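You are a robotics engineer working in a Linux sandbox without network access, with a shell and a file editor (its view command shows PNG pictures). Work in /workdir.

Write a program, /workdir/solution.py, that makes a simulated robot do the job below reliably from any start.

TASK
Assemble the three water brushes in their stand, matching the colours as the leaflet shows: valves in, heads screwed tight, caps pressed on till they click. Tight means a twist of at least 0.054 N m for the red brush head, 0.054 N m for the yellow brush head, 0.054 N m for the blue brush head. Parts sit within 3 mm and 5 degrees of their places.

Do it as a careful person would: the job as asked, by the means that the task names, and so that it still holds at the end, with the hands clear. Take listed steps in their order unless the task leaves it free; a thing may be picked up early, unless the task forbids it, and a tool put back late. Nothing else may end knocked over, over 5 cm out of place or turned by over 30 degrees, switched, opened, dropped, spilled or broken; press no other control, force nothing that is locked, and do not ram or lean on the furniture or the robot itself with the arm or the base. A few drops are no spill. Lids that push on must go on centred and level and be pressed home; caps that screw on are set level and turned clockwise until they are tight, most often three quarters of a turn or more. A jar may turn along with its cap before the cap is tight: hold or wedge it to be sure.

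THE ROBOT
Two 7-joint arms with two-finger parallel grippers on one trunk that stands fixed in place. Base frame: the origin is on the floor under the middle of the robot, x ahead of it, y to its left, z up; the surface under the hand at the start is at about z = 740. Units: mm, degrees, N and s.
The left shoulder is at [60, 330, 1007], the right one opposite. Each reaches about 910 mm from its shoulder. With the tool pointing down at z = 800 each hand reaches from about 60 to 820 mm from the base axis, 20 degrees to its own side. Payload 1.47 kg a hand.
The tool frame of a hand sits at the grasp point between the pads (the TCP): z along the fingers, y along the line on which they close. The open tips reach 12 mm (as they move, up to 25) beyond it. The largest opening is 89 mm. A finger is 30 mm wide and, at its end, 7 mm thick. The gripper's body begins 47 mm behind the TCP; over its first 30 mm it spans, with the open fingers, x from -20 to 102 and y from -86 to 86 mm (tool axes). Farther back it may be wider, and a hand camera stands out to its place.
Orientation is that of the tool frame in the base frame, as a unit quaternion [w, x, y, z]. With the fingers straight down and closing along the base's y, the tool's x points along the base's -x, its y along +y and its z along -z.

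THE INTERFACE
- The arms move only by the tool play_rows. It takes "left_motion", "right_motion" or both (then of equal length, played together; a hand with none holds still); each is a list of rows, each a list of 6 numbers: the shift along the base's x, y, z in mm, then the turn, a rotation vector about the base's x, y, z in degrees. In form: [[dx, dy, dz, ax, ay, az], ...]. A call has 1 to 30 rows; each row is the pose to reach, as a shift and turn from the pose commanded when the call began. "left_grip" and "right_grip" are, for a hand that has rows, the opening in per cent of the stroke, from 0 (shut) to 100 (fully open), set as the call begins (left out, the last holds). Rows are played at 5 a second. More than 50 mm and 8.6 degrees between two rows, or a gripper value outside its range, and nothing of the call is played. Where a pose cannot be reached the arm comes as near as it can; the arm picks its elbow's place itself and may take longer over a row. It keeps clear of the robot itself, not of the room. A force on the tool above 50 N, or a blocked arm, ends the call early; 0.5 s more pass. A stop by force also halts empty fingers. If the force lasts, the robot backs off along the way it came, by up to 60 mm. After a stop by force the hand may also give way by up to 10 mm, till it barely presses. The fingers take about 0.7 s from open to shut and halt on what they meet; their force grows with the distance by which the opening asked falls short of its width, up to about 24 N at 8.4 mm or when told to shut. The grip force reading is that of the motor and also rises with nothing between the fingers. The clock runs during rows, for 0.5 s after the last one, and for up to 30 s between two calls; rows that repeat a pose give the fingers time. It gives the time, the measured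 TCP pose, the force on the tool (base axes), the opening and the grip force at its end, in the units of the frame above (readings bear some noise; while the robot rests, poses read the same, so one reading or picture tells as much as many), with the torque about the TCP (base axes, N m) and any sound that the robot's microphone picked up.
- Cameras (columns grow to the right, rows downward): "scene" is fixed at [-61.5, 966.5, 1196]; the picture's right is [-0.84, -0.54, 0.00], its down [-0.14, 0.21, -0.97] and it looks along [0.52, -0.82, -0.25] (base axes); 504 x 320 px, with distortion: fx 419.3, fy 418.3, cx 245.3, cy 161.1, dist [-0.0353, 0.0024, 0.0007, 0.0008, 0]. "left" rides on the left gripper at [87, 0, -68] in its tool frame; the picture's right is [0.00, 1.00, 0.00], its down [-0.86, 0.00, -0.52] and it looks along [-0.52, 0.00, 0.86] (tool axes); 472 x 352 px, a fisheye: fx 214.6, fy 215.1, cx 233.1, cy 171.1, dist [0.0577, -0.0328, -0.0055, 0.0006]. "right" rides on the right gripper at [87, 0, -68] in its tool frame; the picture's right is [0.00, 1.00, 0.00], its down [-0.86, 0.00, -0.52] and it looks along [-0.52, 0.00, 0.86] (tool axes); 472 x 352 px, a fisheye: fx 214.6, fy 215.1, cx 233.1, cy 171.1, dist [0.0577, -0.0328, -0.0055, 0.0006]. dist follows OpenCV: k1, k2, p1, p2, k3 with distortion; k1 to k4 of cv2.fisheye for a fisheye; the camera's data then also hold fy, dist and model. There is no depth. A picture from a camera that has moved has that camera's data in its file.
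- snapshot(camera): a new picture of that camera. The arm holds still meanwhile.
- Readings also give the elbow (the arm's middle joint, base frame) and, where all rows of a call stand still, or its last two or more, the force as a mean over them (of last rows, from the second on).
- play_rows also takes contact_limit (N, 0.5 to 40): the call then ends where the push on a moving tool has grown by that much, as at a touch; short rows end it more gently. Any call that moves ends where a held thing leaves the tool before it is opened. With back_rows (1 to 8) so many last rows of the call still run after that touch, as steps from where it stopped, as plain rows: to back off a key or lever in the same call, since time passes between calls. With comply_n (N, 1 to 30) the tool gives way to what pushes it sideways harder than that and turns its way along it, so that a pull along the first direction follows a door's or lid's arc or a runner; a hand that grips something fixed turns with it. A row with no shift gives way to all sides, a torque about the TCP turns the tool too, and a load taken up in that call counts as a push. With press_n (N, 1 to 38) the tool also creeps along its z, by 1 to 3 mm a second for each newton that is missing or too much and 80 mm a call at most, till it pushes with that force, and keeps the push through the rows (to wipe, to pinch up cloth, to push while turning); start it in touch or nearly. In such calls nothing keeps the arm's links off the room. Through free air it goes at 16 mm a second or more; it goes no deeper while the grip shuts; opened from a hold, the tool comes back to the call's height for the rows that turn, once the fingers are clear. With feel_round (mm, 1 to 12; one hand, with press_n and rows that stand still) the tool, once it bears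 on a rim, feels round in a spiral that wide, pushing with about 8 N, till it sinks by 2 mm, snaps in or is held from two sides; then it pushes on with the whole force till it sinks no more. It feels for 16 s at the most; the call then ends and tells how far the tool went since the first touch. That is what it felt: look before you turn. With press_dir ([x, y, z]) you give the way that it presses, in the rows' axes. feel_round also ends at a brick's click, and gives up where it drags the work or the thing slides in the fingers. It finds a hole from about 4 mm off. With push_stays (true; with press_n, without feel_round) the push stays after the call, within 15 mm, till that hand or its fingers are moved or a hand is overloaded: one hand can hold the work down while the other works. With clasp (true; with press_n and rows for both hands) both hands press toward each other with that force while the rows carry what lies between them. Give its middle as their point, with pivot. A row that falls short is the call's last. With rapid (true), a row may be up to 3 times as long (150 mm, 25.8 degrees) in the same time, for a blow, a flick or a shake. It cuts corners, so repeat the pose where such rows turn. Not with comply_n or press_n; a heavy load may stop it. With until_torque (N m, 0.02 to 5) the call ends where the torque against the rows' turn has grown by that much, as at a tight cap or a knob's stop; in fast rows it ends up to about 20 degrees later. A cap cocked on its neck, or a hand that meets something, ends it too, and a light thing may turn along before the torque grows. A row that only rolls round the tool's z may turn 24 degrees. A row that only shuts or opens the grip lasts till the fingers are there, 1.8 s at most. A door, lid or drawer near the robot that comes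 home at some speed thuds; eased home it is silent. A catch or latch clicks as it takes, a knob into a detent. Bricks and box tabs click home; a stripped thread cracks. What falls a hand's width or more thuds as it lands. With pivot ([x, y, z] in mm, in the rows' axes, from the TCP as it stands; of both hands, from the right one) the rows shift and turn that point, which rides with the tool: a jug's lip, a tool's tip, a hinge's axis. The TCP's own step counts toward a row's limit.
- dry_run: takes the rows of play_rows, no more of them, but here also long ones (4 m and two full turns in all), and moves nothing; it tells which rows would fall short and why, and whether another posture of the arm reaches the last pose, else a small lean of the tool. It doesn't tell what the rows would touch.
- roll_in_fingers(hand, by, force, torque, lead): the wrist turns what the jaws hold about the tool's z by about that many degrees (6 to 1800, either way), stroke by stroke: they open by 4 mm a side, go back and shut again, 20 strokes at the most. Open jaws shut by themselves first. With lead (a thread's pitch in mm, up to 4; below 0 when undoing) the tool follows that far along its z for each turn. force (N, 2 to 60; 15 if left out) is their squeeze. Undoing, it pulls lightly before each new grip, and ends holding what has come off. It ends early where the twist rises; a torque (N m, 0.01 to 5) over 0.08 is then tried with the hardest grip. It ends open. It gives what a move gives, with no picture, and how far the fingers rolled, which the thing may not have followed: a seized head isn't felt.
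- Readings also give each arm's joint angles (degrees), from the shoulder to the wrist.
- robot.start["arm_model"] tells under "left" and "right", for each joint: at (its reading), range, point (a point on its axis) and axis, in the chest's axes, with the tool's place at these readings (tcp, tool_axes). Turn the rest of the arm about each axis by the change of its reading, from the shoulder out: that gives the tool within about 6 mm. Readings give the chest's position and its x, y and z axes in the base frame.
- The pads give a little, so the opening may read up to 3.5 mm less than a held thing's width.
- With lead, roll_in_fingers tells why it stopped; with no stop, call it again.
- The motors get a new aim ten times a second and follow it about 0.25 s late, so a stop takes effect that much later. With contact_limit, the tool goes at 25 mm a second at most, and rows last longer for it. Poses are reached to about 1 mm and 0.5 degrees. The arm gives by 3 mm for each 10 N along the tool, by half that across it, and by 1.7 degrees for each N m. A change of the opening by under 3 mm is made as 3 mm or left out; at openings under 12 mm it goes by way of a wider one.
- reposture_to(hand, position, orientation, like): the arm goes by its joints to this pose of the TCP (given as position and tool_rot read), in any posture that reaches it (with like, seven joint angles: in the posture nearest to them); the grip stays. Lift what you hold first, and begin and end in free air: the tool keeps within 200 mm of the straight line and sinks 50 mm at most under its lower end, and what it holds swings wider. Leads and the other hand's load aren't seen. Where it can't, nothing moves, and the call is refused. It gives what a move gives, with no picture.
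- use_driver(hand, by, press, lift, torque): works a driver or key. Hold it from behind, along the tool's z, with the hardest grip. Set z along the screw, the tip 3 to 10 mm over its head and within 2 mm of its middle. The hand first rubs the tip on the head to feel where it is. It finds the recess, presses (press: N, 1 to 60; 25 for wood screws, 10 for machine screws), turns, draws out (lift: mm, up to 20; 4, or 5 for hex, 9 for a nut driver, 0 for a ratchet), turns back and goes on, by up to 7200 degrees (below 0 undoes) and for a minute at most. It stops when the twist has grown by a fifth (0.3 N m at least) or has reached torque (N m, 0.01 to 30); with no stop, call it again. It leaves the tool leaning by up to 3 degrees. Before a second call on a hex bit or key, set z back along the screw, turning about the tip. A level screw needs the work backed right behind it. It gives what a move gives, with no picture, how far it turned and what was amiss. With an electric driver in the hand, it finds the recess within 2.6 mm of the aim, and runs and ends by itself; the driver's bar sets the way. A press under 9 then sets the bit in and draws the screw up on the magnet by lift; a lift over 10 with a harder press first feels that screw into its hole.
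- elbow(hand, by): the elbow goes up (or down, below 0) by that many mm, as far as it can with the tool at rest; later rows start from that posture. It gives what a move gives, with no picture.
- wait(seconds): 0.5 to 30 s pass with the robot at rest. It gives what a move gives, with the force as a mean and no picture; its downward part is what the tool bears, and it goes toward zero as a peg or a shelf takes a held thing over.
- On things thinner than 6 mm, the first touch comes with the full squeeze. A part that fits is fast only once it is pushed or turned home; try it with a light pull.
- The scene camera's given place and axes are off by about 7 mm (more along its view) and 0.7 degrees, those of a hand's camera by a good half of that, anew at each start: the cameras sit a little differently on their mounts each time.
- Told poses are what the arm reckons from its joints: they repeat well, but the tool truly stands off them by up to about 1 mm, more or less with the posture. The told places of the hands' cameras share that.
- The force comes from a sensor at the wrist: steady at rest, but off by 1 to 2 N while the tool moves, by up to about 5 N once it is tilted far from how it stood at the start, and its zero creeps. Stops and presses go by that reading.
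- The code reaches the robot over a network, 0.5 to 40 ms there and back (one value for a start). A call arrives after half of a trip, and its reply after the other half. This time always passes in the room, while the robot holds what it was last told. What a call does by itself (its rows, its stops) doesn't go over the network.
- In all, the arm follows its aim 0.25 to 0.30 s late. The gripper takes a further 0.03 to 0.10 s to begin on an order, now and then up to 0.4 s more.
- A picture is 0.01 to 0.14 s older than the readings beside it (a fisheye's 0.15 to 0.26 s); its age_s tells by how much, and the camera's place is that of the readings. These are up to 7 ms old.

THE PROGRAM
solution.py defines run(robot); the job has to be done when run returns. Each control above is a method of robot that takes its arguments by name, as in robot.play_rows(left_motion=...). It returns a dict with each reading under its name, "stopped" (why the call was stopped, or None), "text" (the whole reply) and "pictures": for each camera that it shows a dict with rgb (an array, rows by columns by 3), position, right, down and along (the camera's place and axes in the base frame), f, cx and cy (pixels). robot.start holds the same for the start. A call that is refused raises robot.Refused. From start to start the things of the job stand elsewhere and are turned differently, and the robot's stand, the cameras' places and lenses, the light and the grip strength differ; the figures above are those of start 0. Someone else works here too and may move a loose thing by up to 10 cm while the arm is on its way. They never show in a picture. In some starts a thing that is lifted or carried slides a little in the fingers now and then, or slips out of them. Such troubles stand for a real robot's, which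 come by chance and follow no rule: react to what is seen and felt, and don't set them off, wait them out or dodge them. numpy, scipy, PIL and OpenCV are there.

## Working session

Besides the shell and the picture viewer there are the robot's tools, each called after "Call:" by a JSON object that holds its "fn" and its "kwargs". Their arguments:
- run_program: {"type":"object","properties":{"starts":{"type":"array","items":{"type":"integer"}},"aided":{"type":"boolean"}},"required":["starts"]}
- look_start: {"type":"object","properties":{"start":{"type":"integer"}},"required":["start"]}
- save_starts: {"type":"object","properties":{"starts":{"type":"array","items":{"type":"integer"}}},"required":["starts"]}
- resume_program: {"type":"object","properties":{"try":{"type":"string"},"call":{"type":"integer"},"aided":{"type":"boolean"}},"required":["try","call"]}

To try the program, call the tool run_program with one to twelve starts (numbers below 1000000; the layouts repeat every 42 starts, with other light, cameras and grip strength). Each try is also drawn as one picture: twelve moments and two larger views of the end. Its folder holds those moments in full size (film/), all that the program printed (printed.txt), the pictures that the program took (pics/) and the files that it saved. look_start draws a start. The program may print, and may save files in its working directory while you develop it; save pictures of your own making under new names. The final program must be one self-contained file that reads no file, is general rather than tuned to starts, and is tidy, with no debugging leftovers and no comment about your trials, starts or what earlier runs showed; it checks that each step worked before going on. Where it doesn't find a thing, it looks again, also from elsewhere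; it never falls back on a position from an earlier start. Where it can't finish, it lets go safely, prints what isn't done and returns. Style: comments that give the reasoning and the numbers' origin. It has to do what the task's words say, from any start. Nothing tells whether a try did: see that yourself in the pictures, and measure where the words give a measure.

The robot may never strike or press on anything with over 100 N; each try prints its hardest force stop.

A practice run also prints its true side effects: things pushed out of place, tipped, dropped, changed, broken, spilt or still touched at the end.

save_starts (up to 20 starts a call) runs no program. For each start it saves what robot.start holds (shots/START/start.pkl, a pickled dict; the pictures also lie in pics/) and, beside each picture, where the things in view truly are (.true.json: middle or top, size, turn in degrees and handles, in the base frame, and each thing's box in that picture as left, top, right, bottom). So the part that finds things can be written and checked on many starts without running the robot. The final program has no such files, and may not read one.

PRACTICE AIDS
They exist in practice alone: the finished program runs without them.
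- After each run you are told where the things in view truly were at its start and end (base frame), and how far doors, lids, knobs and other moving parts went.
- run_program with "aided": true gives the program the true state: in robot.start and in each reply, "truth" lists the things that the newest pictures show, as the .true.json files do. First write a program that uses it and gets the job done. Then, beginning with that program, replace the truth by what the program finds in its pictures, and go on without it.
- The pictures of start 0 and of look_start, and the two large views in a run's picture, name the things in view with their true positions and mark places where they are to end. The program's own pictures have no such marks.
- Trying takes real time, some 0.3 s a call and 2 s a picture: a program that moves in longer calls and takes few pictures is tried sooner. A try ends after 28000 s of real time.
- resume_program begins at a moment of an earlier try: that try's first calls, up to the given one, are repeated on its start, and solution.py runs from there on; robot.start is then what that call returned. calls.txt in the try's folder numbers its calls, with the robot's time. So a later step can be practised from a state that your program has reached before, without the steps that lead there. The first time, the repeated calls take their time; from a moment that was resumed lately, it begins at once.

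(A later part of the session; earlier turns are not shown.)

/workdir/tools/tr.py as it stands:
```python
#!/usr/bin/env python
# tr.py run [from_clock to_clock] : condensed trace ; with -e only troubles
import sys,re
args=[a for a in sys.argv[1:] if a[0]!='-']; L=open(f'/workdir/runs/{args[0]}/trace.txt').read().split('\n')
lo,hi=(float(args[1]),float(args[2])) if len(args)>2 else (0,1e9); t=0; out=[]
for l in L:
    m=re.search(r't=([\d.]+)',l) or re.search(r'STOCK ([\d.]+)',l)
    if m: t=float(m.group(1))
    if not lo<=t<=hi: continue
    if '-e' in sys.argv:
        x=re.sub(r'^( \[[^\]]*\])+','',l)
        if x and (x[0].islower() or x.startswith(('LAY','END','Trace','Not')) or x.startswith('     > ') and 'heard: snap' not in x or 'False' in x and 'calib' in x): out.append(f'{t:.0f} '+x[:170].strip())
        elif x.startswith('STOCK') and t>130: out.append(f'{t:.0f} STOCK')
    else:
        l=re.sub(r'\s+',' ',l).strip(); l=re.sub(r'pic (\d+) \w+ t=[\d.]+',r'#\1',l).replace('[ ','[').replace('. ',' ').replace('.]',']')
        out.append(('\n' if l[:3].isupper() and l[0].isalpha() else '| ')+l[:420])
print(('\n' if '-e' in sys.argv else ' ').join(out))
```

```bash
cd /workdir; cat src/j_survey.py src/k_pick.py src/l_put.py
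```

```text
# ---------------------------------------------------------------- getting to know the table

# Places of the camera (y toward the hand's own side), and how far the fingers lean forward there. The first three see
# that half of the table from three directions; the others look again, lower and from elsewhere.
SURVEY = [((470, 370, 1080), 40), ((470, 90, 1080), 40), ((680, 230, 1060), 32)]
SURVEY_AGAIN = [((330, 250, 1050), 30), ((560, 480, 1000), 35), ((600, 20, 1040), 30), ((730, 400, 1000), 35)]


def survey(hand, places=SURVEY):
    """Pictures of the table from high up, with the fingers shut so that they hide little."""
    hand.other.park()
    hand.grip(0)
    views = []
    for eye, lean in places:
        R = frame(turn(Y, -lean) @ -Z, X)
        try:
            hand.reach(Pose(np.array(eye) * [1, hand.side, 1] - R @ CAMERA.p, R))
            views.append(hand.picture())
        except Trouble as trouble:
            print(trouble)
    return views


def circle_stand(hand):
    """Pictures of the dots with the hand turned and tilted in turn; only that tells its camera's offset from theirs."""
    middle, views = hand.cell.world.stand([0, DOT_OFFSET / 2, 0]), []
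    outward = heading_of(middle - hand.arm.points[0])
    for yaw, lean, height in ((0, 55, 75), (-115, 0, 60), (0, 0, 100), (115, 0, 60)):
        # Leaning outward gives the arm more reach, and a higher place more room.
        for more, higher, share in grid((0, 20, 35), (0, 40), (1, 0.8)):
            R = turn(Z, outward) @ turn(Y, -max(lean, more)) @ turn(Z, yaw * share) @ frame(-Z, X)
            ray = R @ turn(Y, 13) @ CAMERA.axis
            eye = middle + ray * (height + higher + (R @ CAMERA.p)[2]) / ray[2]
            try:
                hand.reach(Pose(eye - R @ CAMERA.p, R))
            except Trouble:
                continue
            views.append(hand.picture())
            break
    return views


def seek_stand(hand, views=None):
    """Finds the stand in the given survey or a new one, else from other places. Returns the views that show it."""
    views = views or survey(hand)
    if not find_stand(hand.cell.world, views):
        views = survey(hand, SURVEY_AGAIN)
        if not find_stand(hand.cell.world, views):
            raise Trouble("the stand isn't found")
    return views


def explore(cell):
    """Finds the fixtures, measures both cameras' mounts on the stand's dots, and then finds the parts."""
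    world, views = cell.world, []
    for hand in cell.hands.values():
        own = survey(hand)
        hand.white = table_colour(own)
        world.leaflet = world.leaflet or find_leaflet(own)
        for _ in range(3):
            own = seek_stand(hand, own)
            if calibrate(hand, own, circle_stand(hand)):
                break
            own = survey(hand)
        views += own
    world.leaflet = find_leaflet(views)
    take_stock(cell, views)


def take_stock(cell, views=None):
    """Finds everything loose anew. Where that has not helped before, it also looks from other places."""
    world = cell.world
    if views is None:
        places = SURVEY + (SURVEY_AGAIN if cell.setbacks > 1 else [])
        views = [view for hand in cell.hands.values() for view in survey(hand, places)]
        find_stand(world, views)
    views = [view.without_stand() for view in views]
    wanted = [(kind, None if kind == "valve" else colour) for kind in KINDS for colour in COLOURS if kind not in world.built[colour]]
    world.boards = find_boards(views)
    world.clutter = find_clutter(world, views)
    world.loose = find_parts(world, views, wanted)
    world.clutter = find_clutter(world, views)   # a huddle of parts may have passed for clutter


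# ---------------------------------------------------------------- picking a part up

class Gone(Trouble):
    """The part isn't where it was thought to be."""


def eyes_round(world, part, headings, elevations, distance=135.0):
    """Camera places round a part; those with no other thing in the line of sight come first."""
    eyes = [part.middle + distance * (heading(yaw) * np.cos(up) + Z * np.sin(up)) for up in np.radians(elevations) for yaw in headings]
    marks = part.pose(np.outer([0, SHOWN[part.kind][-1][1]], Z)) + 3 * Z
    others = near(world.solids(skip=[part]), part.middle, distance)
    return sorted(eyes, key=lambda eye: any(solid.blocks(marks, eye).any() for solid in others))


def stubby(part):
    """Such a part has no length to show from straight above."""
    return part.kind == "valve" or abs(part.pose.axis[2]) > 0.7


def examine(hand, part):
    """Looks at a part from above and then from the side, along it if it lies: that shows which way round it is.
    Puts it and its neighbours right in the world."""
    world, kind = hand.cell.world, part.kind
    hand.other.park()
    hand.grip(0)
    headings = heading_of(hand.arm.points[0] - part.middle) + np.array([180, 90, -90, 0])
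    views = [hand.look(part.middle, eyes_round(world, part, headings, [60] if stubby(part) else [85, 70]))]
    score, middle, axis = search(world, kind, part.colour, part.middle, views, 12)
    if score > 0.4:
        part.pose = lay(kind, middle, axis)
    if stubby(part):
        headings = heading_of(views[0].pose.p - part.middle) + np.array([90, -90, 135, -135])
    else:
        headings = heading_of(part.pose.axis) + np.array([0, 180, 25, -25, 155, 205])
    views.append(hand.look(part.middle, eyes_round(world, part, headings, [48, 62])))
    score, middle, axis = search(world, kind, part.colour, part.middle, views, 6 if score > 0.4 else 12)
    seen, support = identify(kind, part.colour, middle, axis, views, world.fixtures())
    if score < 0.4 or support < (0.5 if kind == "valve" else 0.4):   # black on light shows better than clear plastic
        world.mistaken.append(part.middle)
        raise Gone(f"the {part} isn't where it seemed to be")
    sunk = -gap_under(kind, seen.middle[None], seen.pose.axis[None], world.supports())[0]
    part.pose = seen.pose + Z * max(sunk - 0.5, 0)   # its shadow can draw the outline down
    for other in world.loose:
        if other is not part and near(other.solids(), part.middle, 35 + LENGTH[kind] / 2):
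            seen, support = identify(other.kind, other.colour, other.middle, other.pose.axis, views, world.fixtures())
            if support > 0.5:
                other.pose = seen.pose


def holding(hand):
    """Empty fingers shut all the way."""
    return hand.held is not None and hand.opening > 3


def holding_square(hand):
    """The pads give a little, and a round part that sits at their very edge reads narrower still."""
    return -3.5 < hand.opening - WIDTH[hand.held.kind] < 2.5


def check_hold(hand):
    if not holding(hand):
        name, hand.held = hand.held, None
        raise Gone(f"the {name} isn't between the fingers")


def come_down(hand, part, tool, joints):
    """Hovers, makes sure that the part is still there, and lowers the fingers to a pose by it, feeling for obstacles."""
    hand.go(joints, tool + HOVER * Z)
    view = hand.picture()
    if fit(part.pieces(), part.pose, [view], [1, 1, 1, 1, 1, 0], MIDDLE[part.kind] * Z, 3.0, hand.cell.world.fixtures())[1] < 0.3 \
            and shows(view, part.vertices(), []).mean() > 0.5:
        raise Gone(f"the {part} has moved")
    high = tool + Z * (LENGTH[part.kind] * abs(part.pose.axis[2]) + 18)
    touched = hand.glide(high, contact_limit=4) or hand.glide(tool, step=2.0, contact_limit=3)
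    if touched and hand.pose.p[2] > tool.p[2] + 1.5:
        hand.glide(tool + HOVER * Z)
        raise Trouble(f"the fingers met something on their way down to the {part}")
    if touched:   # moving them while they touch a board would drag it along
        hand.glide(hand.aim + Z * 1.2)


def shove(hand, part):
    """Pushes a part to where there is more room round it. Tells if this hand could."""
    hand.other.park()
    plan = plan_shove(hand, part)
    if plan:
        joints, first, way = plan
        hand.grip(0)
        come_down(hand, part, first, joints)
        hand.glide(hand.aim + SHOVE * way, step=2.0, contact_limit=4)
        part.pose += (hand.pose.p - first.p) * [1, 1, 0]
        hand.glide(hand.aim - 4 * way)
        hand.glide(hand.aim + HOVER * Z)
    return plan is not None


def pick(hand, part, grasp, joints):
    """Grips a part and lifts it."""
    world = hand.cell.world
    hand.grip(grasp.opening)
    come_down(hand, part, grasp.tool, joints)
    hand.grip(0)
    world.loose.remove(part)
    hand.held = part.at(grasp.held.pose + (hand.pose.local(part.middle) - grasp.held.middle) * [1, 0, 1])
    hand.glide(hand.aim + 15 * Z, step=5.0)
    hand.glide(grasp.tool + (HOVER + 15) * Z)
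    check_hold(hand)


def lay_down(hand):
    """Sets the held part down by feel on a free patch of the table: lying, unless the hand would be too level for
    that. Returns the part as it lies there."""
    world, held = hand.cell.world, hand.held
    solids, fingers = world.solids(), held.pose.R[2]
    spots = grid(range(380, 701, 40), range(-400, 401, 40), [TABLE])
    room = np.min([solid.distance(spots) for solid in solids], axis=0)
    spots = spots[np.argsort(np.linalg.norm(spots - [420, 180 * hand.side, TABLE], axis=1) - 8 * np.minimum(room, 90))]
    for spot, yaw in itertools.product(spots[:8], (180, 135, 225, 90, 270, 0)):
        if abs(fingers[2]) < 0.85:
            pose = lay(held.kind, spot + Z * LYING_HEIGHT[held.kind], heading(yaw))
        else:
            pose = Pose(spot + Z * LENGTH[held.kind] * (fingers[2] > 0), frame(-Z * np.sign(fingers[2]), heading(yaw)))
        tool = pose @ held.pose.inverse()
        found = postures_along(hand, [tool + HOVER * Z, tool + 5 * Z], hand.opening + 9, solids)
        if found:
            hand.go(found[1], tool + HOVER * Z)
            if not hand.glide(tool + 15 * Z, contact_limit=3):
                hand.glide(tool - 6 * Z, step=1.5, contact_limit=2)
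            check_hold(hand)
            hand.grip(hand.opening + 9)
            hand.held = None
            world.loose.append(held.at(pose))
            hand.glide(hand.aim + 20 * Z, step=5.0)
            hand.glide(tool + (HOVER + 15) * Z)
            return world.loose[-1]
    raise Trouble(f"there is no room to lay the {held} down")


# ---------------------------------------------------------------- putting a part in

class StandMoved(Trouble):
    """The stand isn't where it was thought to be."""


def brush_pieces(world, colour):
    """What shows of a brush as far as it is built, in its barrel's axes."""
    kinds, base = world.built[colour], world.seat("barrel", colour).inverse()
    pieces = Part("barrel", colour, None).pieces()["head" in kinds:]   # a head covers the neck
    if kinds[-1] == "barrel":
        return pieces + [(ring(BORE_RADIUS, LENGTH["barrel"]), "dark")]
    lift = REST["head"] if kinds[-1] == "head" and ("head", colour) not in world.fast else 0
    for kind, shown in {"valve": [("valve", slice(1, 3))], "head": [("head", slice(3))], "cap": [("head", slice(1)), ("cap", slice(1))]}[kinds[-1]]:
        part = Part(kind, colour, base @ world.seat(kind, colour) + Z * lift)
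        pieces += [(part.pose(vertices), material) for vertices, material in part.pieces()[shown]]
    return pieces


def sight_brush(world, colour, views):
    """The pose of a barrel in its socket, where it can lean by 2 degrees. The stand may have crept a little; if
    neither it nor the brush shows where it should, it was moved."""
    stand, stand_support = fit(stand_marks(world), world.stand, views, [3, 3, 0, 0, 0, 2], reach=8, solids=world.brush_solids())
    if stand_support > 0.6:
        world.stand = stand
    barrel = world.seat("barrel", colour)
    if world.built[colour]:
        leaning = [barrel.nudged([0, 0, 0, x, y, 0]) for x, y in grid((0, -1.5, 1.5), (0, -1.5, 1.5))]
        seen, support = best_fit(brush_pieces(world, colour), leaning, views, [0.7, 0.7, 0.5, 1.5, 1.5, 1], SOCKET_DEPTH / 2 * Z,
                                 4.0, world.fixtures() + world.brush_solids(but=colour))
        if support > 0.4:
            return seen
    if stand_support > 0.6:
        return barrel
    raise StandMoved("the stand isn't where it was")


def sight_held(held, view):
    """The part as it sits in the fingers now. It can slide between the pads and swing about their line, no more."""
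    pivot = held.pose.local(tip_depth(view.opening) * Z)[2] * Z
    pose, _ = fit(held.pieces(), view.tool @ held.pose, [view], [0.1, 1, 1, 2, 0.1, 0], pivot, 4.0)
    return held.at(view.tool.inverse() @ pose)


# Where to try, across the pads and along them. The chamfers catch 1.5 mm; a swing between the pads is hard to see, and
# puts the foot farther off, most of all a long barrel's.
FEELERS = [(0, 0), (0, 1.5), (0, -1.5), (0, 3), (0, -3), (1.5, 0), (-1.5, 0), (0, 4.5), (0, -4.5),
           (1.7, 1.7), (-1.7, -1.7), (-1.7, 1.7), (1.7, -1.7)]


def feel_in(hand, home, kind):
    """Lowers the part by feel. Where it stands on a rim, it is lifted and tried again a little to the side.
    Tells if it went in."""
    depth = ENTRY[kind] - REST[kind]
    height = depth + 3
    for across, along in FEELERS:
        place = home + home.R @ hand.held.pose.R @ [across, along * (1.4 if kind == "barrel" else 1), 0]
        hand.glide(place + Z * height, contact_limit=4)
        if not hand.glide(place - 5 * Z, step=1.4, contact_limit=3):
            return False
        if 1.5 < hand.pose.p[2] - home.p[2] < depth - 4 and holding(hand):   # it is past the rim, and only rubs
            hand.glide(place - 2 * Z, step=1.4, contact_limit=6)
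        short = hand.pose.p[2] - home.p[2]
        if short < 0.55 * depth or not holding(hand):
            return True
        height = short + 4
        hand.glide(hand.aim + 4 * Z)
    return False


def take_aim(hand, colour, yaw, aside, views):
    """Takes one more picture, and gives the poses for putting the held part in as the pictures now have it."""
    world, kind = hand.cell.world, hand.held.kind
    views.append(hand.picture())
    barrel = sight_brush(world, colour, views)
    seat = world.seat(kind, colour).nudged([0, 0, 0, 0, 0, yaw])
    seat.p[:2] = barrel(Z * (seat.p[2] + ENTRY[kind] / 2 - barrel.p[2]))[:2]
    return approach(hand.held, seat, aside)


def put(hand, colour):
    """Carries the held part to its place in that colour's socket, sets it in and lets go."""
    world, kind, views = hand.cell.world, hand.held.kind, []
    found = plan_put(hand, hand.held, colour)
    if found is None:
        raise Trouble(f"the {hand.name} hand can't put the {hand.held} in as it holds it")
    joints, yaw, aside = found
    hand.go(joints, approach(hand.held, world.seat(kind, colour).nudged([0, 0, 0, 0, 0, yaw]), aside)[0])
    check_hold(hand)
    _, risen, over, _ = take_aim(hand, colour, yaw, aside, views)
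    if (hand.glide(risen, contact_limit=5) or hand.glide(over, contact_limit=5)) and holding(hand):
        hand.glide(risen + 20 * Z)
        raise StandMoved(f"the {hand.held} met something on its way over the stand")
    _, _, over, home = take_aim(hand, colour, yaw, aside, views)
    # A part that slips out here may well drop in; pressing or screwing it will tell.
    if holding(hand) and not feel_in(hand, home, kind) and holding(hand):
        hand.glide(over + 10 * Z)
        raise Trouble(f"the {hand.held} doesn't go in")
    hand.grip(WIDTH[kind] + 12)
    hand.held = None
    world.built[colour].append(kind)
    hand.glide(hand.aim + (-25 * home.axis * [1, 1, 0] + 12 * Z), step=10.0)
    hand.glide(over + (-45 * home.axis + 25 * Z))
```

```bash
cd /workdir; cat src/m_fasten.py src/n_job.py exp/dbg.py; cat tools/sum.py; cat tools/dev.py
```

```text
# ---------------------------------------------------------------- making a part fast

ABOVE = STAND_TOP + 205   # the fingertips are then 40 mm over a finished brush
TWIST = 0.13   # N m: tight is 0.054; the reading has 0.01 of noise, and the thread's own drag is as much
# How far the fingers lean outward over a brush, and how far they then turn to either side. Upright they reach 680 mm
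# from the shoulder, and a lean adds 4 mm a degree. At 30 degrees the tips' lower edge is straight under the TCP.
PRESSING = [(0, 0), (30, 0)]
SCREWING = [(0, 110), (15, 60), (25, 45)]


def get_over(hand, colour, low, opening, stances):
    """Brings a hand, the given one if it can, over a brush and takes a look at that. Returns the hand, the pose that
    has its tips at the height low, and how far it has room to turn from there both ways."""
    world = hand.cell.world
    solids, balls = world.solids(skip_brush=colour), np.vstack([finger_balls(opening), palm_balls(opening)])
    for (lean, sweep), hand in itertools.product(stances, (hand, hand.other)):
        at = np.array([*world.socket(colour).p[:2], low + tip_depth(opening) / np.cos(np.radians(lean))])
        options = []
        for yaw in range(-120, 121, 15):
            pose = Pose(at, turn(Y, -lean) @ frame(-Z, X)).spun(yaw - heading_of(at - hand.arm.points[0]))
            high = pose + Z * (ABOVE - at[2])
            if all(map(hand.arm.may_reach, (high, pose.spun(-sweep), pose.spun(sweep)))):
                room = min(clearance(placed(balls, pose.spun(by)), solids) for by in np.arange(-sweep, sweep + 1, 5))
                if room >= 2:
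                    options.append((abs(yaw) - 5 * min(room, 15) + hand.cell.whim(60), pose, high))
        for _, pose, high in sorted(options, key=lambda option: option[0]):
            hand.other.park()
            found = postures_along(hand, [high, pose], opening, solids)
            if found and abs(found[1][6]) + sweep < 140:
                hand.grip(opening)
                hand.go(found[1], high)
                sight_brush(world, colour, [hand.picture()])
                return hand, Pose([*world.socket(colour).p[:2], at[2]], pose.R), sweep
    raise Trouble(f"no hand can get over the {colour} brush")


def press(hand, kind, colour):
    """Feels with the shut fingertips that a part is there at its height, and pushes it home: a cap till it clicks."""
    cell, world = hand.cell, hand.cell.world
    hand, home, _ = get_over(hand, colour, world.seat(kind, colour).p[2] + LENGTH[kind], 0, PRESSING)
    try:
        if not (hand.glide(home + 12 * Z, contact_limit=3) or hand.glide(home - 5 * Z, step=1.4, contact_limit=2)):
            world.built[colour].pop()
            raise Gone(f"there is no {kind} in the {colour} brush")
        for force in (14, 22, 30) if kind == "cap" else (6,):
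            hand.glide(home - 15 * Z, step=1.0, contact_limit=force)
            if cell.clicks:
                break
        if hand.pose.p[2] > home.p[2] + 3 or kind == "cap" and not cell.clicks:
            raise Trouble(f"the {kind} of the {colour} brush doesn't go home")
    finally:
        hand.glide(home + Z * (ABOVE - home.p[2]))


def screw(hand, colour):
    """Turns a head down in strokes, some three turns in all, till the twist stays high with the wrist at rest."""
    world, opening = hand.cell.world, WIDTH["head"] + 12
    hand, middle, sweep = get_over(hand, colour, world.seat("head", colour).p[2] + 10, opening, SCREWING)
    try:
        if hand.glide(middle, contact_limit=3):
            raise Trouble(f"the fingers don't get round the {colour} head")
        for _ in range(1100 // sweep):
            hand.spin(middle, -sweep)
            hand.grip(0)
            if hand.opening < WIDTH["head"] - 3.5:
                world.built[colour].pop()
                raise Gone(f"there is no head on the {colour} brush")
            at_rest = hand.read("torque")[2]
            # The thread's start jolts the wrist too. Only on its seat does the twist keep growing, by 0.012 N m a degree.
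            if hand.spin(middle, sweep - 10, 12.0, until_torque=0.05):
                stop = -turn_between(middle.R, hand.pose.R)[2]
                for more in range(3, 31, 3):
                    hand.spin(middle, stop + more)
                    if hand.read("torque")[2] - at_rest >= TWIST:
                        return
            hand.grip(opening)
        raise Trouble(f"the {colour} head doesn't get tight")
    finally:
        hand.grip(opening)
        hand.glide(hand.aim + Z * (ABOVE - hand.aim.p[2]))


# ---------------------------------------------------------------- the job

PATIENCE = 10   # setbacks in a row before a kind of part is given up


def take(cell, part, colours, least):
    """Picks a part up with a grasp of at least that merit which suits one of the colours' places (None: any grasp).
    Returns (hand, colour), or None if there is no such grasp."""
    for hand, colour in itertools.product(cell.nearest_first(part.middle), colours):
        if any(grasp.merit >= least for grasp in grasps(cell.world, part, colour is not None)):
            hand.other.park()
            plan = plan_pick(hand, part, colour)
            if plan and plan[0].merit >= least:
                pick(hand, part, *plan)
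                return hand, colour
    return None


def make_room(cell, part):
    """Carries off the neighbour that is most in the way of the fingers, or else pushes the part itself clear."""
    world = cell.world
    for other in sorted(world.loose, key=lambda other: np.linalg.norm(other.middle - part.middle)):
        if other is not part and rooms(part.vertices(), np.zeros((1, 3)), other.solids(), table=False)[0] < 20 and grasps(world, other, False):
            examine(cell.nearest_first(other.middle)[0], other)
            taken = take(cell, other, [None], 0.2)
            if taken:
                lay_down(taken[0])
                return
    if not any(shove(hand, part) for hand in cell.nearest_first(part.middle)):
        raise Trouble(f"the fingers can't get at the {part}")


def fetch(cell, part, colours):
    """Takes a part so that it can be put in, and returns (hand, colour). Where it lies too awkwardly for that, it is
    laid somewhere better first."""
    for moved in range(4):
        examine(cell.nearest_first(part.middle)[0], part)
        taken = take(cell, part, colours, 0.5) or not moved and take(cell, part, [None], 0.7) \
            or take(cell, part, colours, 0.2) or take(cell, part, [None], 0.2)
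        if not taken:
            make_room(cell, part)
        elif taken[1] and holding_square(taken[0]):
            return taken
        else:
            part = lay_down(taken[0])
    raise Trouble(f"the fingers find no hold on the {part}")


def bring(cell, kind, colours):
    """Puts the handiest part of a kind into one of the colours' brushes. Returns (hand, colour)."""
    world = cell.world
    parts = [part for part in world.loose if part.kind == kind and part.colour in (None, *colours)]
    if not parts:
        raise Gone(f"no {kind} is in sight")
    part = max(parts, key=lambda part: max([grasp.merit for grasp in grasps(world, part)] + [-1]) + cell.whim(3))
    hand, colour = fetch(cell, part, [part.colour] if part.colour else colours)
    for last in (False, False, True):
        try:
            put(hand, colour)
            return hand, colour
        except Trouble as trouble:
            if last or not holding(hand):
                raise
            print(trouble)
            cell.setbacks += 1
            if isinstance(trouble, StandMoved):
                seek_stand(hand)


def recover(cell, trouble):
    """Frees the hands, and looks the table over if anything isn't where it was thought to be."""
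    lost = isinstance(trouble, (Gone, StandMoved))
    for hand in cell.hands.values():
        if holding(hand):
            lay_down(hand)
        elif hand.held:
            hand.held, lost = None, True
    if lost or cell.setbacks % 3 == 0:
        take_stock(cell)


def fit_all(cell, kind):
    """One step of the leaflet: that kind of part for every brush that is ready for it."""
    world, trouble = cell.world, None
    cell.setbacks = 0
    while cell.setbacks < PATIENCE:
        ready = [colour for colour in COLOURS if sum((other, colour) in world.fast for other in KINDS) == KINDS.index(kind)]
        if not ready:
            return
        if cell.setbacks > 2:   # one stubborn brush shall not hold up the others
            ready = [ready[cell.setbacks % len(ready)]]
        try:
            if trouble:
                recover(cell, trouble)
            colour = next((colour for colour in ready if kind in world.built[colour]), None)
            if colour:
                hand = cell.nearest_first(world.socket(colour).p)[0]
            else:
                cell.clicks = 0
                hand, colour = bring(cell, kind, ready)
            if kind == "head":
                screw(hand, colour)
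            else:
                press(hand, kind, colour)
            world.fast.add((kind, colour))
            cell.setbacks, trouble = 0, None
        except (Trouble, cell.robot.Refused) as error:
            print(error)
            cell.setbacks, trouble = cell.setbacks + 1, error


def withdraw(cell):
    for hand in cell.hands.values():
        try:
            if holding(hand):
                lay_down(hand)
            hand.park()
        except Trouble as trouble:
            print(trouble)


def run(robot):
    cell = Cell(robot)
    try:
        explore(cell)
        for kind in KINDS:
            fit_all(cell, kind)
    except Trouble as trouble:
        print(trouble)
    withdraw(cell)
    undone = [f"{colour} {kind}" for kind in KINDS for colour in COLOURS if (kind, colour) not in cell.world.fast]
    print("Not done: " + ", ".join(undone) if undone else "All three brushes are assembled.")


# ---- dev hooks
import pickle, time, os, traceback
np.set_printoptions(precision=2,suppress=True,linewidth=200)
import builtins
_OUT=open('trace.txt','w')
def print(*a,**k): builtins.print(*a,file=_OUT,flush=True)
LOG=[]; TAG=['survey']; T={}; LAST=[None]; CELL=[None]
START=int(os.getcwd().split('start')[-1]) if 'start' in os.getcwd() else -1
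def dump_world(w):
    P=lambda p:None if p is None else (p.p,p.R)
    return dict(stand=P(w.stand),slots=dict(w.slots),leaflet=P(w.leaflet),boards=[(b.pose.p,b.pose.R,b.railed) for b in w.boards],loose=[(p.kind,p.colour,p.pose.p,p.pose.R) for p in w.loose],clutter=[(s.pose.p,s.half) for s in w.clutter],built={k:list(v) for k,v in w.built.items()},fast=set(w.fast))
_V=View.__init__
def _init(s,pic,hand):
    import sys
    _V(s,pic,hand); h=hand.held; f=sys._getframe(1); names=[]
    while f: names.append(f.f_code.co_name); f=f.f_back
    tag='calib' if 'circle_stand' in names else 'survey' if 'survey' in names else [n for n in names if n not in('picture','look','wrapped','<listcomp>','take_aim','come_down')][0]
    LOG.append(dict(tag=tag,cam=hand.name,pic=pic,read={k:v for k,v in hand.cell.reply.items() if k not in('pictures','truth','text')},truth=LAST[0],
        held=h and (h.kind,h.colour,h.pose.p,h.pose.R),mount=(hand.mount.p,hand.mount.R),bias=hand.bias,white=hand.white,world=dump_world(hand.cell.world)))
    print(f'  pic {len(LOG)-1} {tag} t={hand.cell.reply["clock"]}')
View.__init__=_init
_C=Cell.__init__
def _cinit(s,robot):
    class R:
        def __getattr__(s,k):
            f=getattr(robot,k)
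            if not callable(f) or k=='Refused': return f
            def g(**a):
                r=f(**a)
                x=' | '.join(l for l in r.get('text','').split('\n') if l and not l.startswith(('left_','right_','chest','clock','stops so')) and 'joints allow' not in l and not l.startswith('hardest'))
                if x and k!='snapshot' and 'truth' not in x and 'changed by as much' not in x and 'torque grew' not in x or 'heard' in x: print('     >',k,r.get('clock'),x.replace('the force on the tool changed by as much as was asked; the commanded pose now lies on the row\'s line, as far along as the tool got','touch')[:300])
                return r
            return g
        def snapshot(s,**k):
            r=robot.snapshot(**k); LAST[0]=r.get('truth')
            for t in r.get('truth',[]):
                if 'centre' in t: T[t['name'],tuple(t['centre'])]=t
            return r
    _C(s,R()); CELL[0]=s
Cell.__init__=_cinit
def truth(*keys):
    r=CELL[0].robot.snapshot(camera='scene')
    for t in r.get('truth',[]):
        if all(k in t['name'] for k in keys): print('    truth',{k:v for k,v in t.items() if k not in('box','size')})
def describe(g):
    t=g.held.pose.inverse(); tip=t([0,0,tip_depth(WIDTH[g.held.kind])]); a=g.held.pose.axis
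    return f"pitch {angle(a,-Z):.0f} side {np.sign(a[0]+1e-6):.0f} tip {tip[1:]} open {g.opening} merit {g.merit:.2f} tilt {angle(g.tool.axis,-Z):.0f}"
SNAPS=[]; HOPS=[]
def save(): pickle.dump(dict(log=LOG,truth=list(T.values()),snaps=SNAPS,hops=HOPS),open('log.pkl','wb'))
def _tinit(s,what):
    Exception.__init__(s,what); c=CELL[0]
    e=dict(what=what,read={k:v for k,v in c.reply.items() if k not in('pictures','truth','text')},world=dump_world(c.world),truth=LAST[0])
    for n,h in c.hands.items(): e[n]=dict(bias=h.bias,mount=(h.mount.p,h.mount.R),held=h.held and (h.held.kind,h.held.colour,h.held.pose.p,h.held.pose.R),goal=getattr(h,'goal',None))
    SNAPS.append(e); print(f'  snap {len(SNAPS)-1} t={c.reply["clock"]}',what)
Trouble.__init__=_tinit
_R=Hand.route
def _route(s,goal,solids):
    s.goal=goal; return _R(s,goal,solids)
Hand.route=_route
_H=Hand.hop
def _hop(s,goal,pose=None,depth=0):
    a=s.joints; t=s.cell.reply['clock']
    try: _H(s,goal,pose,depth)
    finally:
        HOPS.append((s.name,t,s.cell.reply['clock'],a,goal,s.joints,depth))
        if np.abs(s.joints-goal).max()>20: print('     > hop off',a.round(),goal.round(),s.joints.round())
Hand.hop=_hop


def _wrap(name,after=None,before=None):
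    f=globals()[name]
    def wrapped(*a,**k):
        if before: before(*a,**k)
        r=f(*a,**k)
        if after: after(r,*a,**k)
        return r
    globals()[name]=wrapped
def _caller(n=3):
    import sys
    f=sys._getframe(n); return f.f_code.co_name
def _clock(): return CELL[0].reply['clock']
def _near_truth(p):
    ts=[t for t in (LAST[0] or []) if 'centre' in t and p.kind in t['name'] and (p.colour or '') in t['name']]
    if not ts: return ''
    L={'red':58,'yellow':60,'blue':63}[p.colour] if p.kind=='head' else LENGTH[p.kind]; m=p.pose(L/2*Z)
    t=min(ts,key=lambda t:np.linalg.norm(m-t['centre'])); return f"err {(m-t['centre']).round(1)} tilt {angle(p.pose.axis,Z):.0f}/{t['tilt']}"
_fit=fit
def fit(*a,**k):
    r=_fit(*a,**k); c=_caller(2)
    if c in('sight_brush','come_down'): print(f'     {c} fit {r[1]:.2f}',r[0].p.round(1))
    return r
_wrap('best_fit',lambda r,*a,**k:_caller()=='sight_brush' and print(f'     brush {r[1]:.2f}',r[0](102*Z).round(1)))
def _sh(r,held,view):
    s=_fit(r.pieces(),view.tool@r.pose,[view],np.zeros(6),reach=1.5)[1]
    print(f'     held {s:.2f}',held.pose.local(r.middle).round(1)-MIDDLE[r.kind]*Z,f'{angle(held.pose.axis,r.pose.axis):.1f}',_near_truth(r.at(view.tool@r.pose)))
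_wrap('sight_held',_sh)
_wrap('examine',lambda r,h,p:print('   examined',p,p.middle.round(1),p.pose.axis,_near_truth(p)),lambda h,p:print(f'EXAMINE {p} {h.name} t={_clock()}',p.middle.round()))
_wrap('pick',lambda r,h,*a:print('   picked w',h.opening),lambda h,p,g,j:print(f'PICK {p} {h.name} t={_clock()}',describe(g)))
_wrap('plan_shove',lambda r,h,p:print(f'SHOVE {p} {h.name} t={_clock()}',r and (r[1].p,r[1].axis,r[1].R[:,1],r[2])))
_wrap('put',None,lambda h,c:print(f'PUT {h.held} {c} t={_clock()}'))
_wrap('feel_in',lambda r,h,home,k:print('   in',r),lambda h,home,k:print('   home',home.p.round(1)))
_wrap('lay_down',None,lambda h:print(f'LAY {h.held} t={_clock()}'))
_wrap('press',None,lambda h,k,c:print(f'PRESS {k} {c} t={_clock()}'))
_wrap('screw',None,lambda h,c:print(f'SCREW {c} t={_clock()}'))
_wrap('get_over',lambda r,h,c,*a:print('   over',r[0].name,r[1].p.round(1),f'lean {angle(r[1].axis,-Z):.0f}',[(t['name'].split()[-1],t['centre'],t['tilt']) for t in LAST[0] or [] if 'centre' in t and np.linalg.norm(np.array(t['centre'][:2])-r[1].p[:2])<20 and t['centre'][2]>790]))
_wrap('take_stock',lambda r,c,*a:print('STOCK',_clock(),'stand',c.world.stand.p.round(),'boards',len(c.world.boards),'clutter',len(c.world.clutter),[f'{p} {p.middle.round()}' for p in c.world.loose]))
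_wrap('calibrate',lambda r,h,*a:print('   calib',h.name,r,h.mount.p,h.bias))
_G=Hand.glide
def _glide(s,pose,*a,**k):
    r=_G(s,pose,*a,**k)
    if r: print(f'     touch {_caller(2)} lim {k.get("contact_limit")} at',s.pose.p.round(1),'short',(s.pose.p-pose.p).round(1),'F',s.read('wrist_force'),'w',s.opening)
    return r
Hand.glide=_glide
_S=Hand.spin
def _spin(s,m,to,*a,**k):
    r=_S(s,m,to,*a,**k)
    if to not in(-110,-60,-45): _OUT.write(f' [{to:.0f}{"!" if r else ""} {s.read("torque")[2]:.2f}]')
    return r
Hand.spin=_spin
_run=run
def run(robot):
    t0=time.time(); c0=time.process_time()
    try: _run(robot)
    except Exception: print(traceback.format_exc()); builtins.print(traceback.format_exc()[-200:])
    finally:
        save(); w=CELL[0].world; print('END',_clock(),'real',round(time.time()-t0),'cpu',round(time.process_time()-c0))
        builtins.print(len(w.fast),'fast; clock',_clock(),'real',round(time.time()-t0),'cpu',round(time.process_time()-c0))
#!/usr/bin/env python
# sum.py NNN : one capped line of troubles per start
import sys,re,glob,itertools
for d in sorted(glob.glob(f'/workdir/runs/{sys.argv[1]}_start*'),key=lambda d:int(d.split('start')[-1])):
    t=0; ev=[]
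    try: L=open(d+'/trace.txt').read().split('\n')
    except Exception: L=open(d+'/printed.txt').read().split('\n')
    for l in L:
        m=re.search(r't=([\d.]+)',l)
        if m: t=int(float(m.group(1)))
        x=re.sub(r'^( \[[^\]]*\])+','',l)
        if x.startswith('     > '):
            x='hopoff' if 'hop off' in x else 'SLIP' if 'left the tool' in x else 'LEANT' if 'leant' in x else 'thud' if 'thud' in x else 'outofreach' if 'out of reach' in x else '' if 'hardest' in x or 'heard: snap' in x else x[7:60]
        elif x.startswith('LAY'): x='LAY'
        elif x.startswith('SHOVE'): x='SHOVE'+('-' if 'None' in x else '')
        elif not(x and (x[0].islower() or x.startswith(('END','Trace','Not','All'))) or 'False' in x and 'calib' in x): x=''
        x=x.replace("isn't where it seemed to be",'MISS').replace('the ','').strip()[:70]
        if x: ev.append((t,x))
    out=[]
    for k,g in itertools.groupby(ev,lambda e:e[1]):
        g=list(g); out.append(f'{g[0][0]} {k}'+(f' x{len(g)}' if len(g)>1 else ''))
    s='; '.join(out); print(d.split('start')[-1]+':',s if len(s)<700 else s[:500]+' ... '+s[-180:])
# offline harness: loads src/*.py and rebuilds Views from logged pictures
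import glob,pickle,sys,time,types
for f in sorted(glob.glob('/workdir/src/*.py')): exec(compile(open(f).read(),f,'exec'))
np.set_printoptions(precision=2,suppress=True,linewidth=200)
MODEL=pickle.load(open('/workdir/shots/0/start.pkl','rb'))
def load(run):
    d=pickle.load(open(f'/workdir/runs/{run}/log.pkl','rb')); log=d['log'] if isinstance(d,dict) else d
    cell=Cell(types.SimpleNamespace(start=MODEL)); views=[]
    for e in log:
        cell.reply=e['read']; v=View(e['pic'],cell.hands[e['cam']]); v.tag=e['tag']; v.cam=e['cam']; v.read=e['read']; views.append(v)
    for h in cell.hands.values():
        vs=[v for v in views if v.hand is h and v.tag=='survey'] or [v for v in views if v.hand is h]
        if vs:
            px=np.concatenate([v.rgb[20:200:4,100:380:4].reshape(-1,3) for v in vs]).astype(float); px=px[(px.max(1)<250)&(px.max(1)>70)]
            h.white=3*np.median(px/px.sum(1,keepdims=True),0)
    return cell,views,(d.get('truth') if isinstance(d,dict) else None)
def sheet(ims,cols,out='/workdir/v/a.png',scale=1):
    ims=[np.ascontiguousarray(np.clip(i,0,255).astype(np.uint8)) for i in ims]; ims=[np.dstack([i]*3) if i.ndim==2 else i for i in ims]
    h=max(i.shape[0] for i in ims); w=max(i.shape[1] for i in ims); M=np.zeros(((len(ims)+cols-1)//cols*h,cols*w,3),np.uint8)
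    for k,i in enumerate(ims): M[k//cols*h:k//cols*h+i.shape[0],k%cols*w:k%cols*w+i.shape[1]]=i
    if scale!=1: M=cv2.resize(M,None,fx=scale,fy=scale,interpolation=cv2.INTER_AREA if scale<1 else cv2.INTER_CUBIC)
    cv2.imwrite(out,M[...,::-1])
def false(v):
    m=lambda n:v.map(n)[...,None]
    a=m('red')*[255,0,0]+m('yellow')*[255,255,0]+m('blue')*[0,80,255]+m('wood')*[70,40,0]+m('dark')*[255,255,255]
    return np.clip(a,0,255)*(0.5+0.5*m('free'))+(1-m('free'))*[0,60,0]
def overlay(v,things,centre,size,px=300,edge=True):
    ray=unit(centre-v.pose.p); R=frame(ray,v.pose.R[:,0]); g=(np.arange(px)+.5)/px*size-size/2
    P=centre+g[None,:,None]*R[:,0]+g[:,None,None]*R[:,1]; uv=v.project(P).astype(np.float32)
    im=cv2.remap(v.map('rgb'),uv,None,cv2.INTER_CUBIC); im=np.ascontiguousarray(np.clip(im*min(2,200/np.percentile(im,98)),0,255).astype(np.uint8))
    for t in things:
        pieces,pose=(t.pieces(),t.pose) if hasattr(t,'pose') else t
        pts=pose(outline(pieces,pose,v)[0]); d=(pts-v.pose.p)@R; q=d[:,:2]/d[:,2:]*np.linalg.norm(centre-v.pose.p); q=(q/size+.5)*px-.5
        for a in q: cv2.circle(im,tuple((a*16).round().astype(int).tolist()),12,(0,255,0),-1,cv2.LINE_AA,4)
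    return im
def label(im,t):
    im=np.ascontiguousarray(np.clip(im,0,255).astype(np.uint8)); cv2.putText(im,t,(3,12),0,0.42,(255,0,255),1); return im
def tfind(T,name): return [t for t in T if name in t['name'] and 'centre' in t]
def prepare(run,boards=True):
    c,V,T=load(run); w=c.world; sv=[v for v in V if v.tag=='survey']
    for h in c.hands.values():
        own=[v for v in sv if v.hand is h][:3]; h.white=table_colour(own); assert find_stand(w,own)
        h.ok=calibrate(h,own,[v for v in V if v.hand is h and v.tag=='calib'][:4])
    if boards: w.boards=find_boards(sv); w.leaflet=find_leaflet(sv)
    return c,V,T
def ortho(v,pose,w,h,res,step=10):
    gx,gy=np.arange(-w/2,w/2,res)+res/2,np.arange(-h/2,h/2,res)+res/2
    P=pose(np.dstack([*np.meshgrid(gx,-gy),np.zeros((len(gy),len(gx)))])); im=cv2.remap(v.map('rgb'),v.project(P).astype(np.float32),None,cv2.INTER_CUBIC)
    im=np.ascontiguousarray(np.clip(im*min(2.5,215/np.percentile(im,97)),0,255).astype(np.uint8))
    if step:
        for x in np.arange(-(w//2//step)*step,w/2,step):
            for y in np.arange(-(h//2//step)*step,h/2,step): cv2.circle(im,(int((x+w/2)/res),int((y+h/2)/res)),2 if x%50==0 and y%50==0 else 1,(0,255,0) if x and y else (255,0,255),-1)
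    return im
ALL=[(k,c) for k in('barrel','head','cap') for c in COLOURS]+[('valve',None)]*3
def compare(p,T):
    ts=[t for t in T if 'centre' in t and p.kind in t['name'] and (p.colour or '') in t['name']]
    if not ts: return 'no truth'
    L={'red':58,'yellow':60,'blue':63}[p.colour] if p.kind=='head' else LENGTH[p.kind]; m=p.pose(L/2*Z)
    t=min(ts,key=lambda t:np.linalg.norm(m-t['centre'])); tilt=angle(p.pose.axis,Z); dy=(heading_of(p.pose.axis)-t['yaw']-90+90)%180-90
    return f"err {m-t['centre']} tilt {tilt:.0f}/{t['tilt']} dyaw {dy if 10<t['tilt']<170 else 0:.1f}"
def world_of(d,w=None):
    w=w or World(); P=lambda p:None if p is None else Pose(*p)
    w.stand=P(d['stand']); w.slots=d['slots']; w.leaflet=P(d['leaflet']); w.boards=[Board(Pose(p,R),r) for p,R,r in d['boards']]
    w.loose=[Part(k,cc,Pose(p,R)) for k,cc,p,R in d['loose']]; w.clutter=[Solid(Pose(p,np.eye(3)),h) for p,h in d['clutter']]
    if 'built' in d: w.built={k:list(v) for k,v in d['built'].items()}; w.fast=set(d['fast']) if 'fast' in d else {('head',c) for c in d['tight']}
    return w
_logs={}
def logof(run):
    if run not in _logs: _logs.clear(); _logs[run]=pickle.load(open(f'/workdir/runs/{run}/log.pkl','rb'))['log']
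    return _logs[run]
def at(run,i):
    """(cell, hand, view) as they were at picture i"""
    e=logof(run)[i] if isinstance(run,str) else run; c=Cell(types.SimpleNamespace(start=MODEL)); c.reply=e['read']; world_of(e['world'],c.world); h=c.hands[e['cam']]
    h.mount=Pose(*e['mount']); h.bias=e['bias']; h.white=e['white']; h.held=e['held'] and Part(*e['held'][:2],Pose(*e['held'][2:]))
    v=View(e['pic'],h); v.truth=e['truth']; v.tag=e['tag']; return c,h,v
def setq(c,h,q):
    t=h.arm.chain(q)[0]; r=dict(c.reply); n=h.name
    r[n+'_joint angles']=list(q); r[n+'_position']=list(t.p); x,y,z,w=Rotation.from_matrix(t.R).as_quat(); r[n+'_tool_rot']=[w,x,y,z]; c.reply=r
def describe(g):
    t=g.held.pose.inverse(); tip=t([0,0,tip_depth(WIDTH[g.held.kind])]); a=g.held.pose.axis
    return f"pitch {angle(a,-Z):.0f} side {np.sign(a[0]+1e-6):.0f} tip {tip[1:]} open {g.opening} merit {g.merit:.2f} tilt {angle(g.tool.axis,-Z):.0f}"
def snap(run,i):
    """cell as it was at the i-th trouble"""
    e=pickle.load(open(f'/workdir/runs/{run}/log.pkl','rb'))['snaps'][i]; c=Cell(types.SimpleNamespace(start=MODEL)); c.reply=e['read']; world_of(e['world'],c.world)
    for n,h in c.hands.items():
        d=e[n]; h.bias=d['bias']; h.mount=Pose(*d['mount']); h.held=d['held'] and Part(*d['held'][:2],Pose(*d['held'][2:]))
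    print(e['what'],e['read']['clock']); return c
```

```bash
cd /workdir; export OMP_NUM_THREADS=1; python tools/sum.py 023; grep -n "leant" runs/023_start23/trace.txt | head -5 | cut -c1-400; grep -n "leant" runs/023_start23/trace.txt | wc -l; cat tools/t.sh
```

```text
9: 335 valve doesn't go in x3; 362 LAY; 506 valve doesn't go in x3; 535 LAY; 674 valve doesn't go in x3; 703 LAY; 843 valve doesn't go in x3; 873 LAY; 873 Not done: red valve, yellow valve, blue valve, red head, yellow head, ; 873 END 891.0 real 1670 cpu 142
12: 325 valve MISS; 506 LAY; 545 hopoff; 768 SHOVE x3; 1011 LAY; 1367 All three brushes are assembled.; 1367 END 1380.8 real 2512 cpu 181
14: 365 valve MISS x9; 1241 LAY; 1850 hopoff x2; 1959 All three brushes are assembled.; 1959 END 1972.3 real 3353 cpu 317
15: 321 yellow barrel doesn't go in; 496 valve MISS x2; 629 right hand finds no place to look from x7; 901 valve MISS; 913 red head MISS; 1333 Not done: blue valve, blue head, blue cap; 1333 END 1344.7 real 2324 cpu 205
17: 198 LAY x2; 342 hopoff; 373 outofreach; 487 valve MISS; 1313 hopoff; 1349 All three brushes are assembled.; 1349 END 1362.4 real 2482 cpu 154
19: 307 valve MISS x2; 504 right hand finds no place to look from x3; 660 valve MISS; 781 blue head MISS; 1229 SLIP; 1237 hopoff; 1237 right hand was held up on its way; 1297 right hand finds no clear way; 1380 LAY; 1421 hopoff; 1494 LAY; 1572 All three brushes are assembled.; 1572 END 1583.6 real 2747 cpu 243
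20: 305 valve MISS; 534 blue head MISS; 1165 All three brushes are assembled.; 1165 END 1179.7 real 2093 cpu 154
21: 204 left hand finds no clear way; 720 yellow head doesn't go in x3; 857 LAY; 965 yellow head MISS; 1272 yellow head doesn't go in x3; 1407 LAY; 1533 hopoff; 1607 yellow head doesn't go in x3; 1746 LAY; 1866 hopoff; 1939 yellow head doesn't go in x3; 2075 LAY; 2189 yellow head MISS; 2316 Not done: yellow head, yellow cap; 2316 END 2328.9 real 4408 cpu 236
22: 1084 All three brushes are assembled.; 1084 END 1097.3 real 1934 cpu 146
23: 314 valve MISS x2; 931 LEANT x13; 986 red head doesn't go in; 995 LEANT x17; 1058 red head doesn't go in; 1067 LEANT x13; 1122 red head doesn't go in; 1122 LAY; 1208 hopoff; 1552 All three brushes are assembled.; 1552 END 1565.9 real 2674 cpu 194
24: 369 valve MISS x3; 1274 All three brushes are assembled.; 1274 END 1287.9 real 2220 cpu 175
39: 446 LAY; 1121 yellow cap MISS; 1289 All three brushes are assembled.; 1289 END 1303.7 real 2279 cpu 146
278:     > play_rows 936.2 the right forearm leant on something, up to 77 N | hardest press of base, trunk or arm so far: 76 N | stopped in row 11 (right hand): the arm was blocked (forearm on something outside); the commanded pose is now the measured one
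285:     > play_rows 945.4 the right forearm leant on something, up to 57 N | hardest press of base, trunk or arm so far: 76 N | stopped in row 8 (right hand): the arm was blocked (forearm on something outside); the commanded pose is now the measured one
289:     > play_rows 950.6 the right forearm leant on something, up to 56 N | hardest press of base, trunk or arm so far: 76 N | stopped in row 16 (right hand): the arm was blocked (forearm on something outside); the commanded pose is now the measured one
296:     > play_rows 957.8 the right forearm leant on something, up to 74 N | hardest press of base, trunk or arm so far: 76 N | stopped in row 8 (right hand): the arm was blocked (forearm on something outside); the commanded pose is now the measured one
298:     > play_rows 959.1 the right forearm leant on something, up to 57 N | hardest press of base, trunk or arm so far: 76 N | stopped in row 5 (right hand): the arm was blocked (forearm on something outside); the commanded pose is now the measured one
43
#!/bin/sh
# t.sh run from to : short trace
/workdir/tools/tr.py "$@" | sed -E 's/sight_brush fit ([0-9.]+) \[[^]]*\]/st \1/g; s/ w [0-9.]+//g; s/touch (feel_in|press) //g; s/\| stopped in[^|]*//; s/pick fit ([0-9.]+) \[[^]]*\]/pf \1/' | cut -c1-${W:-620}
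```

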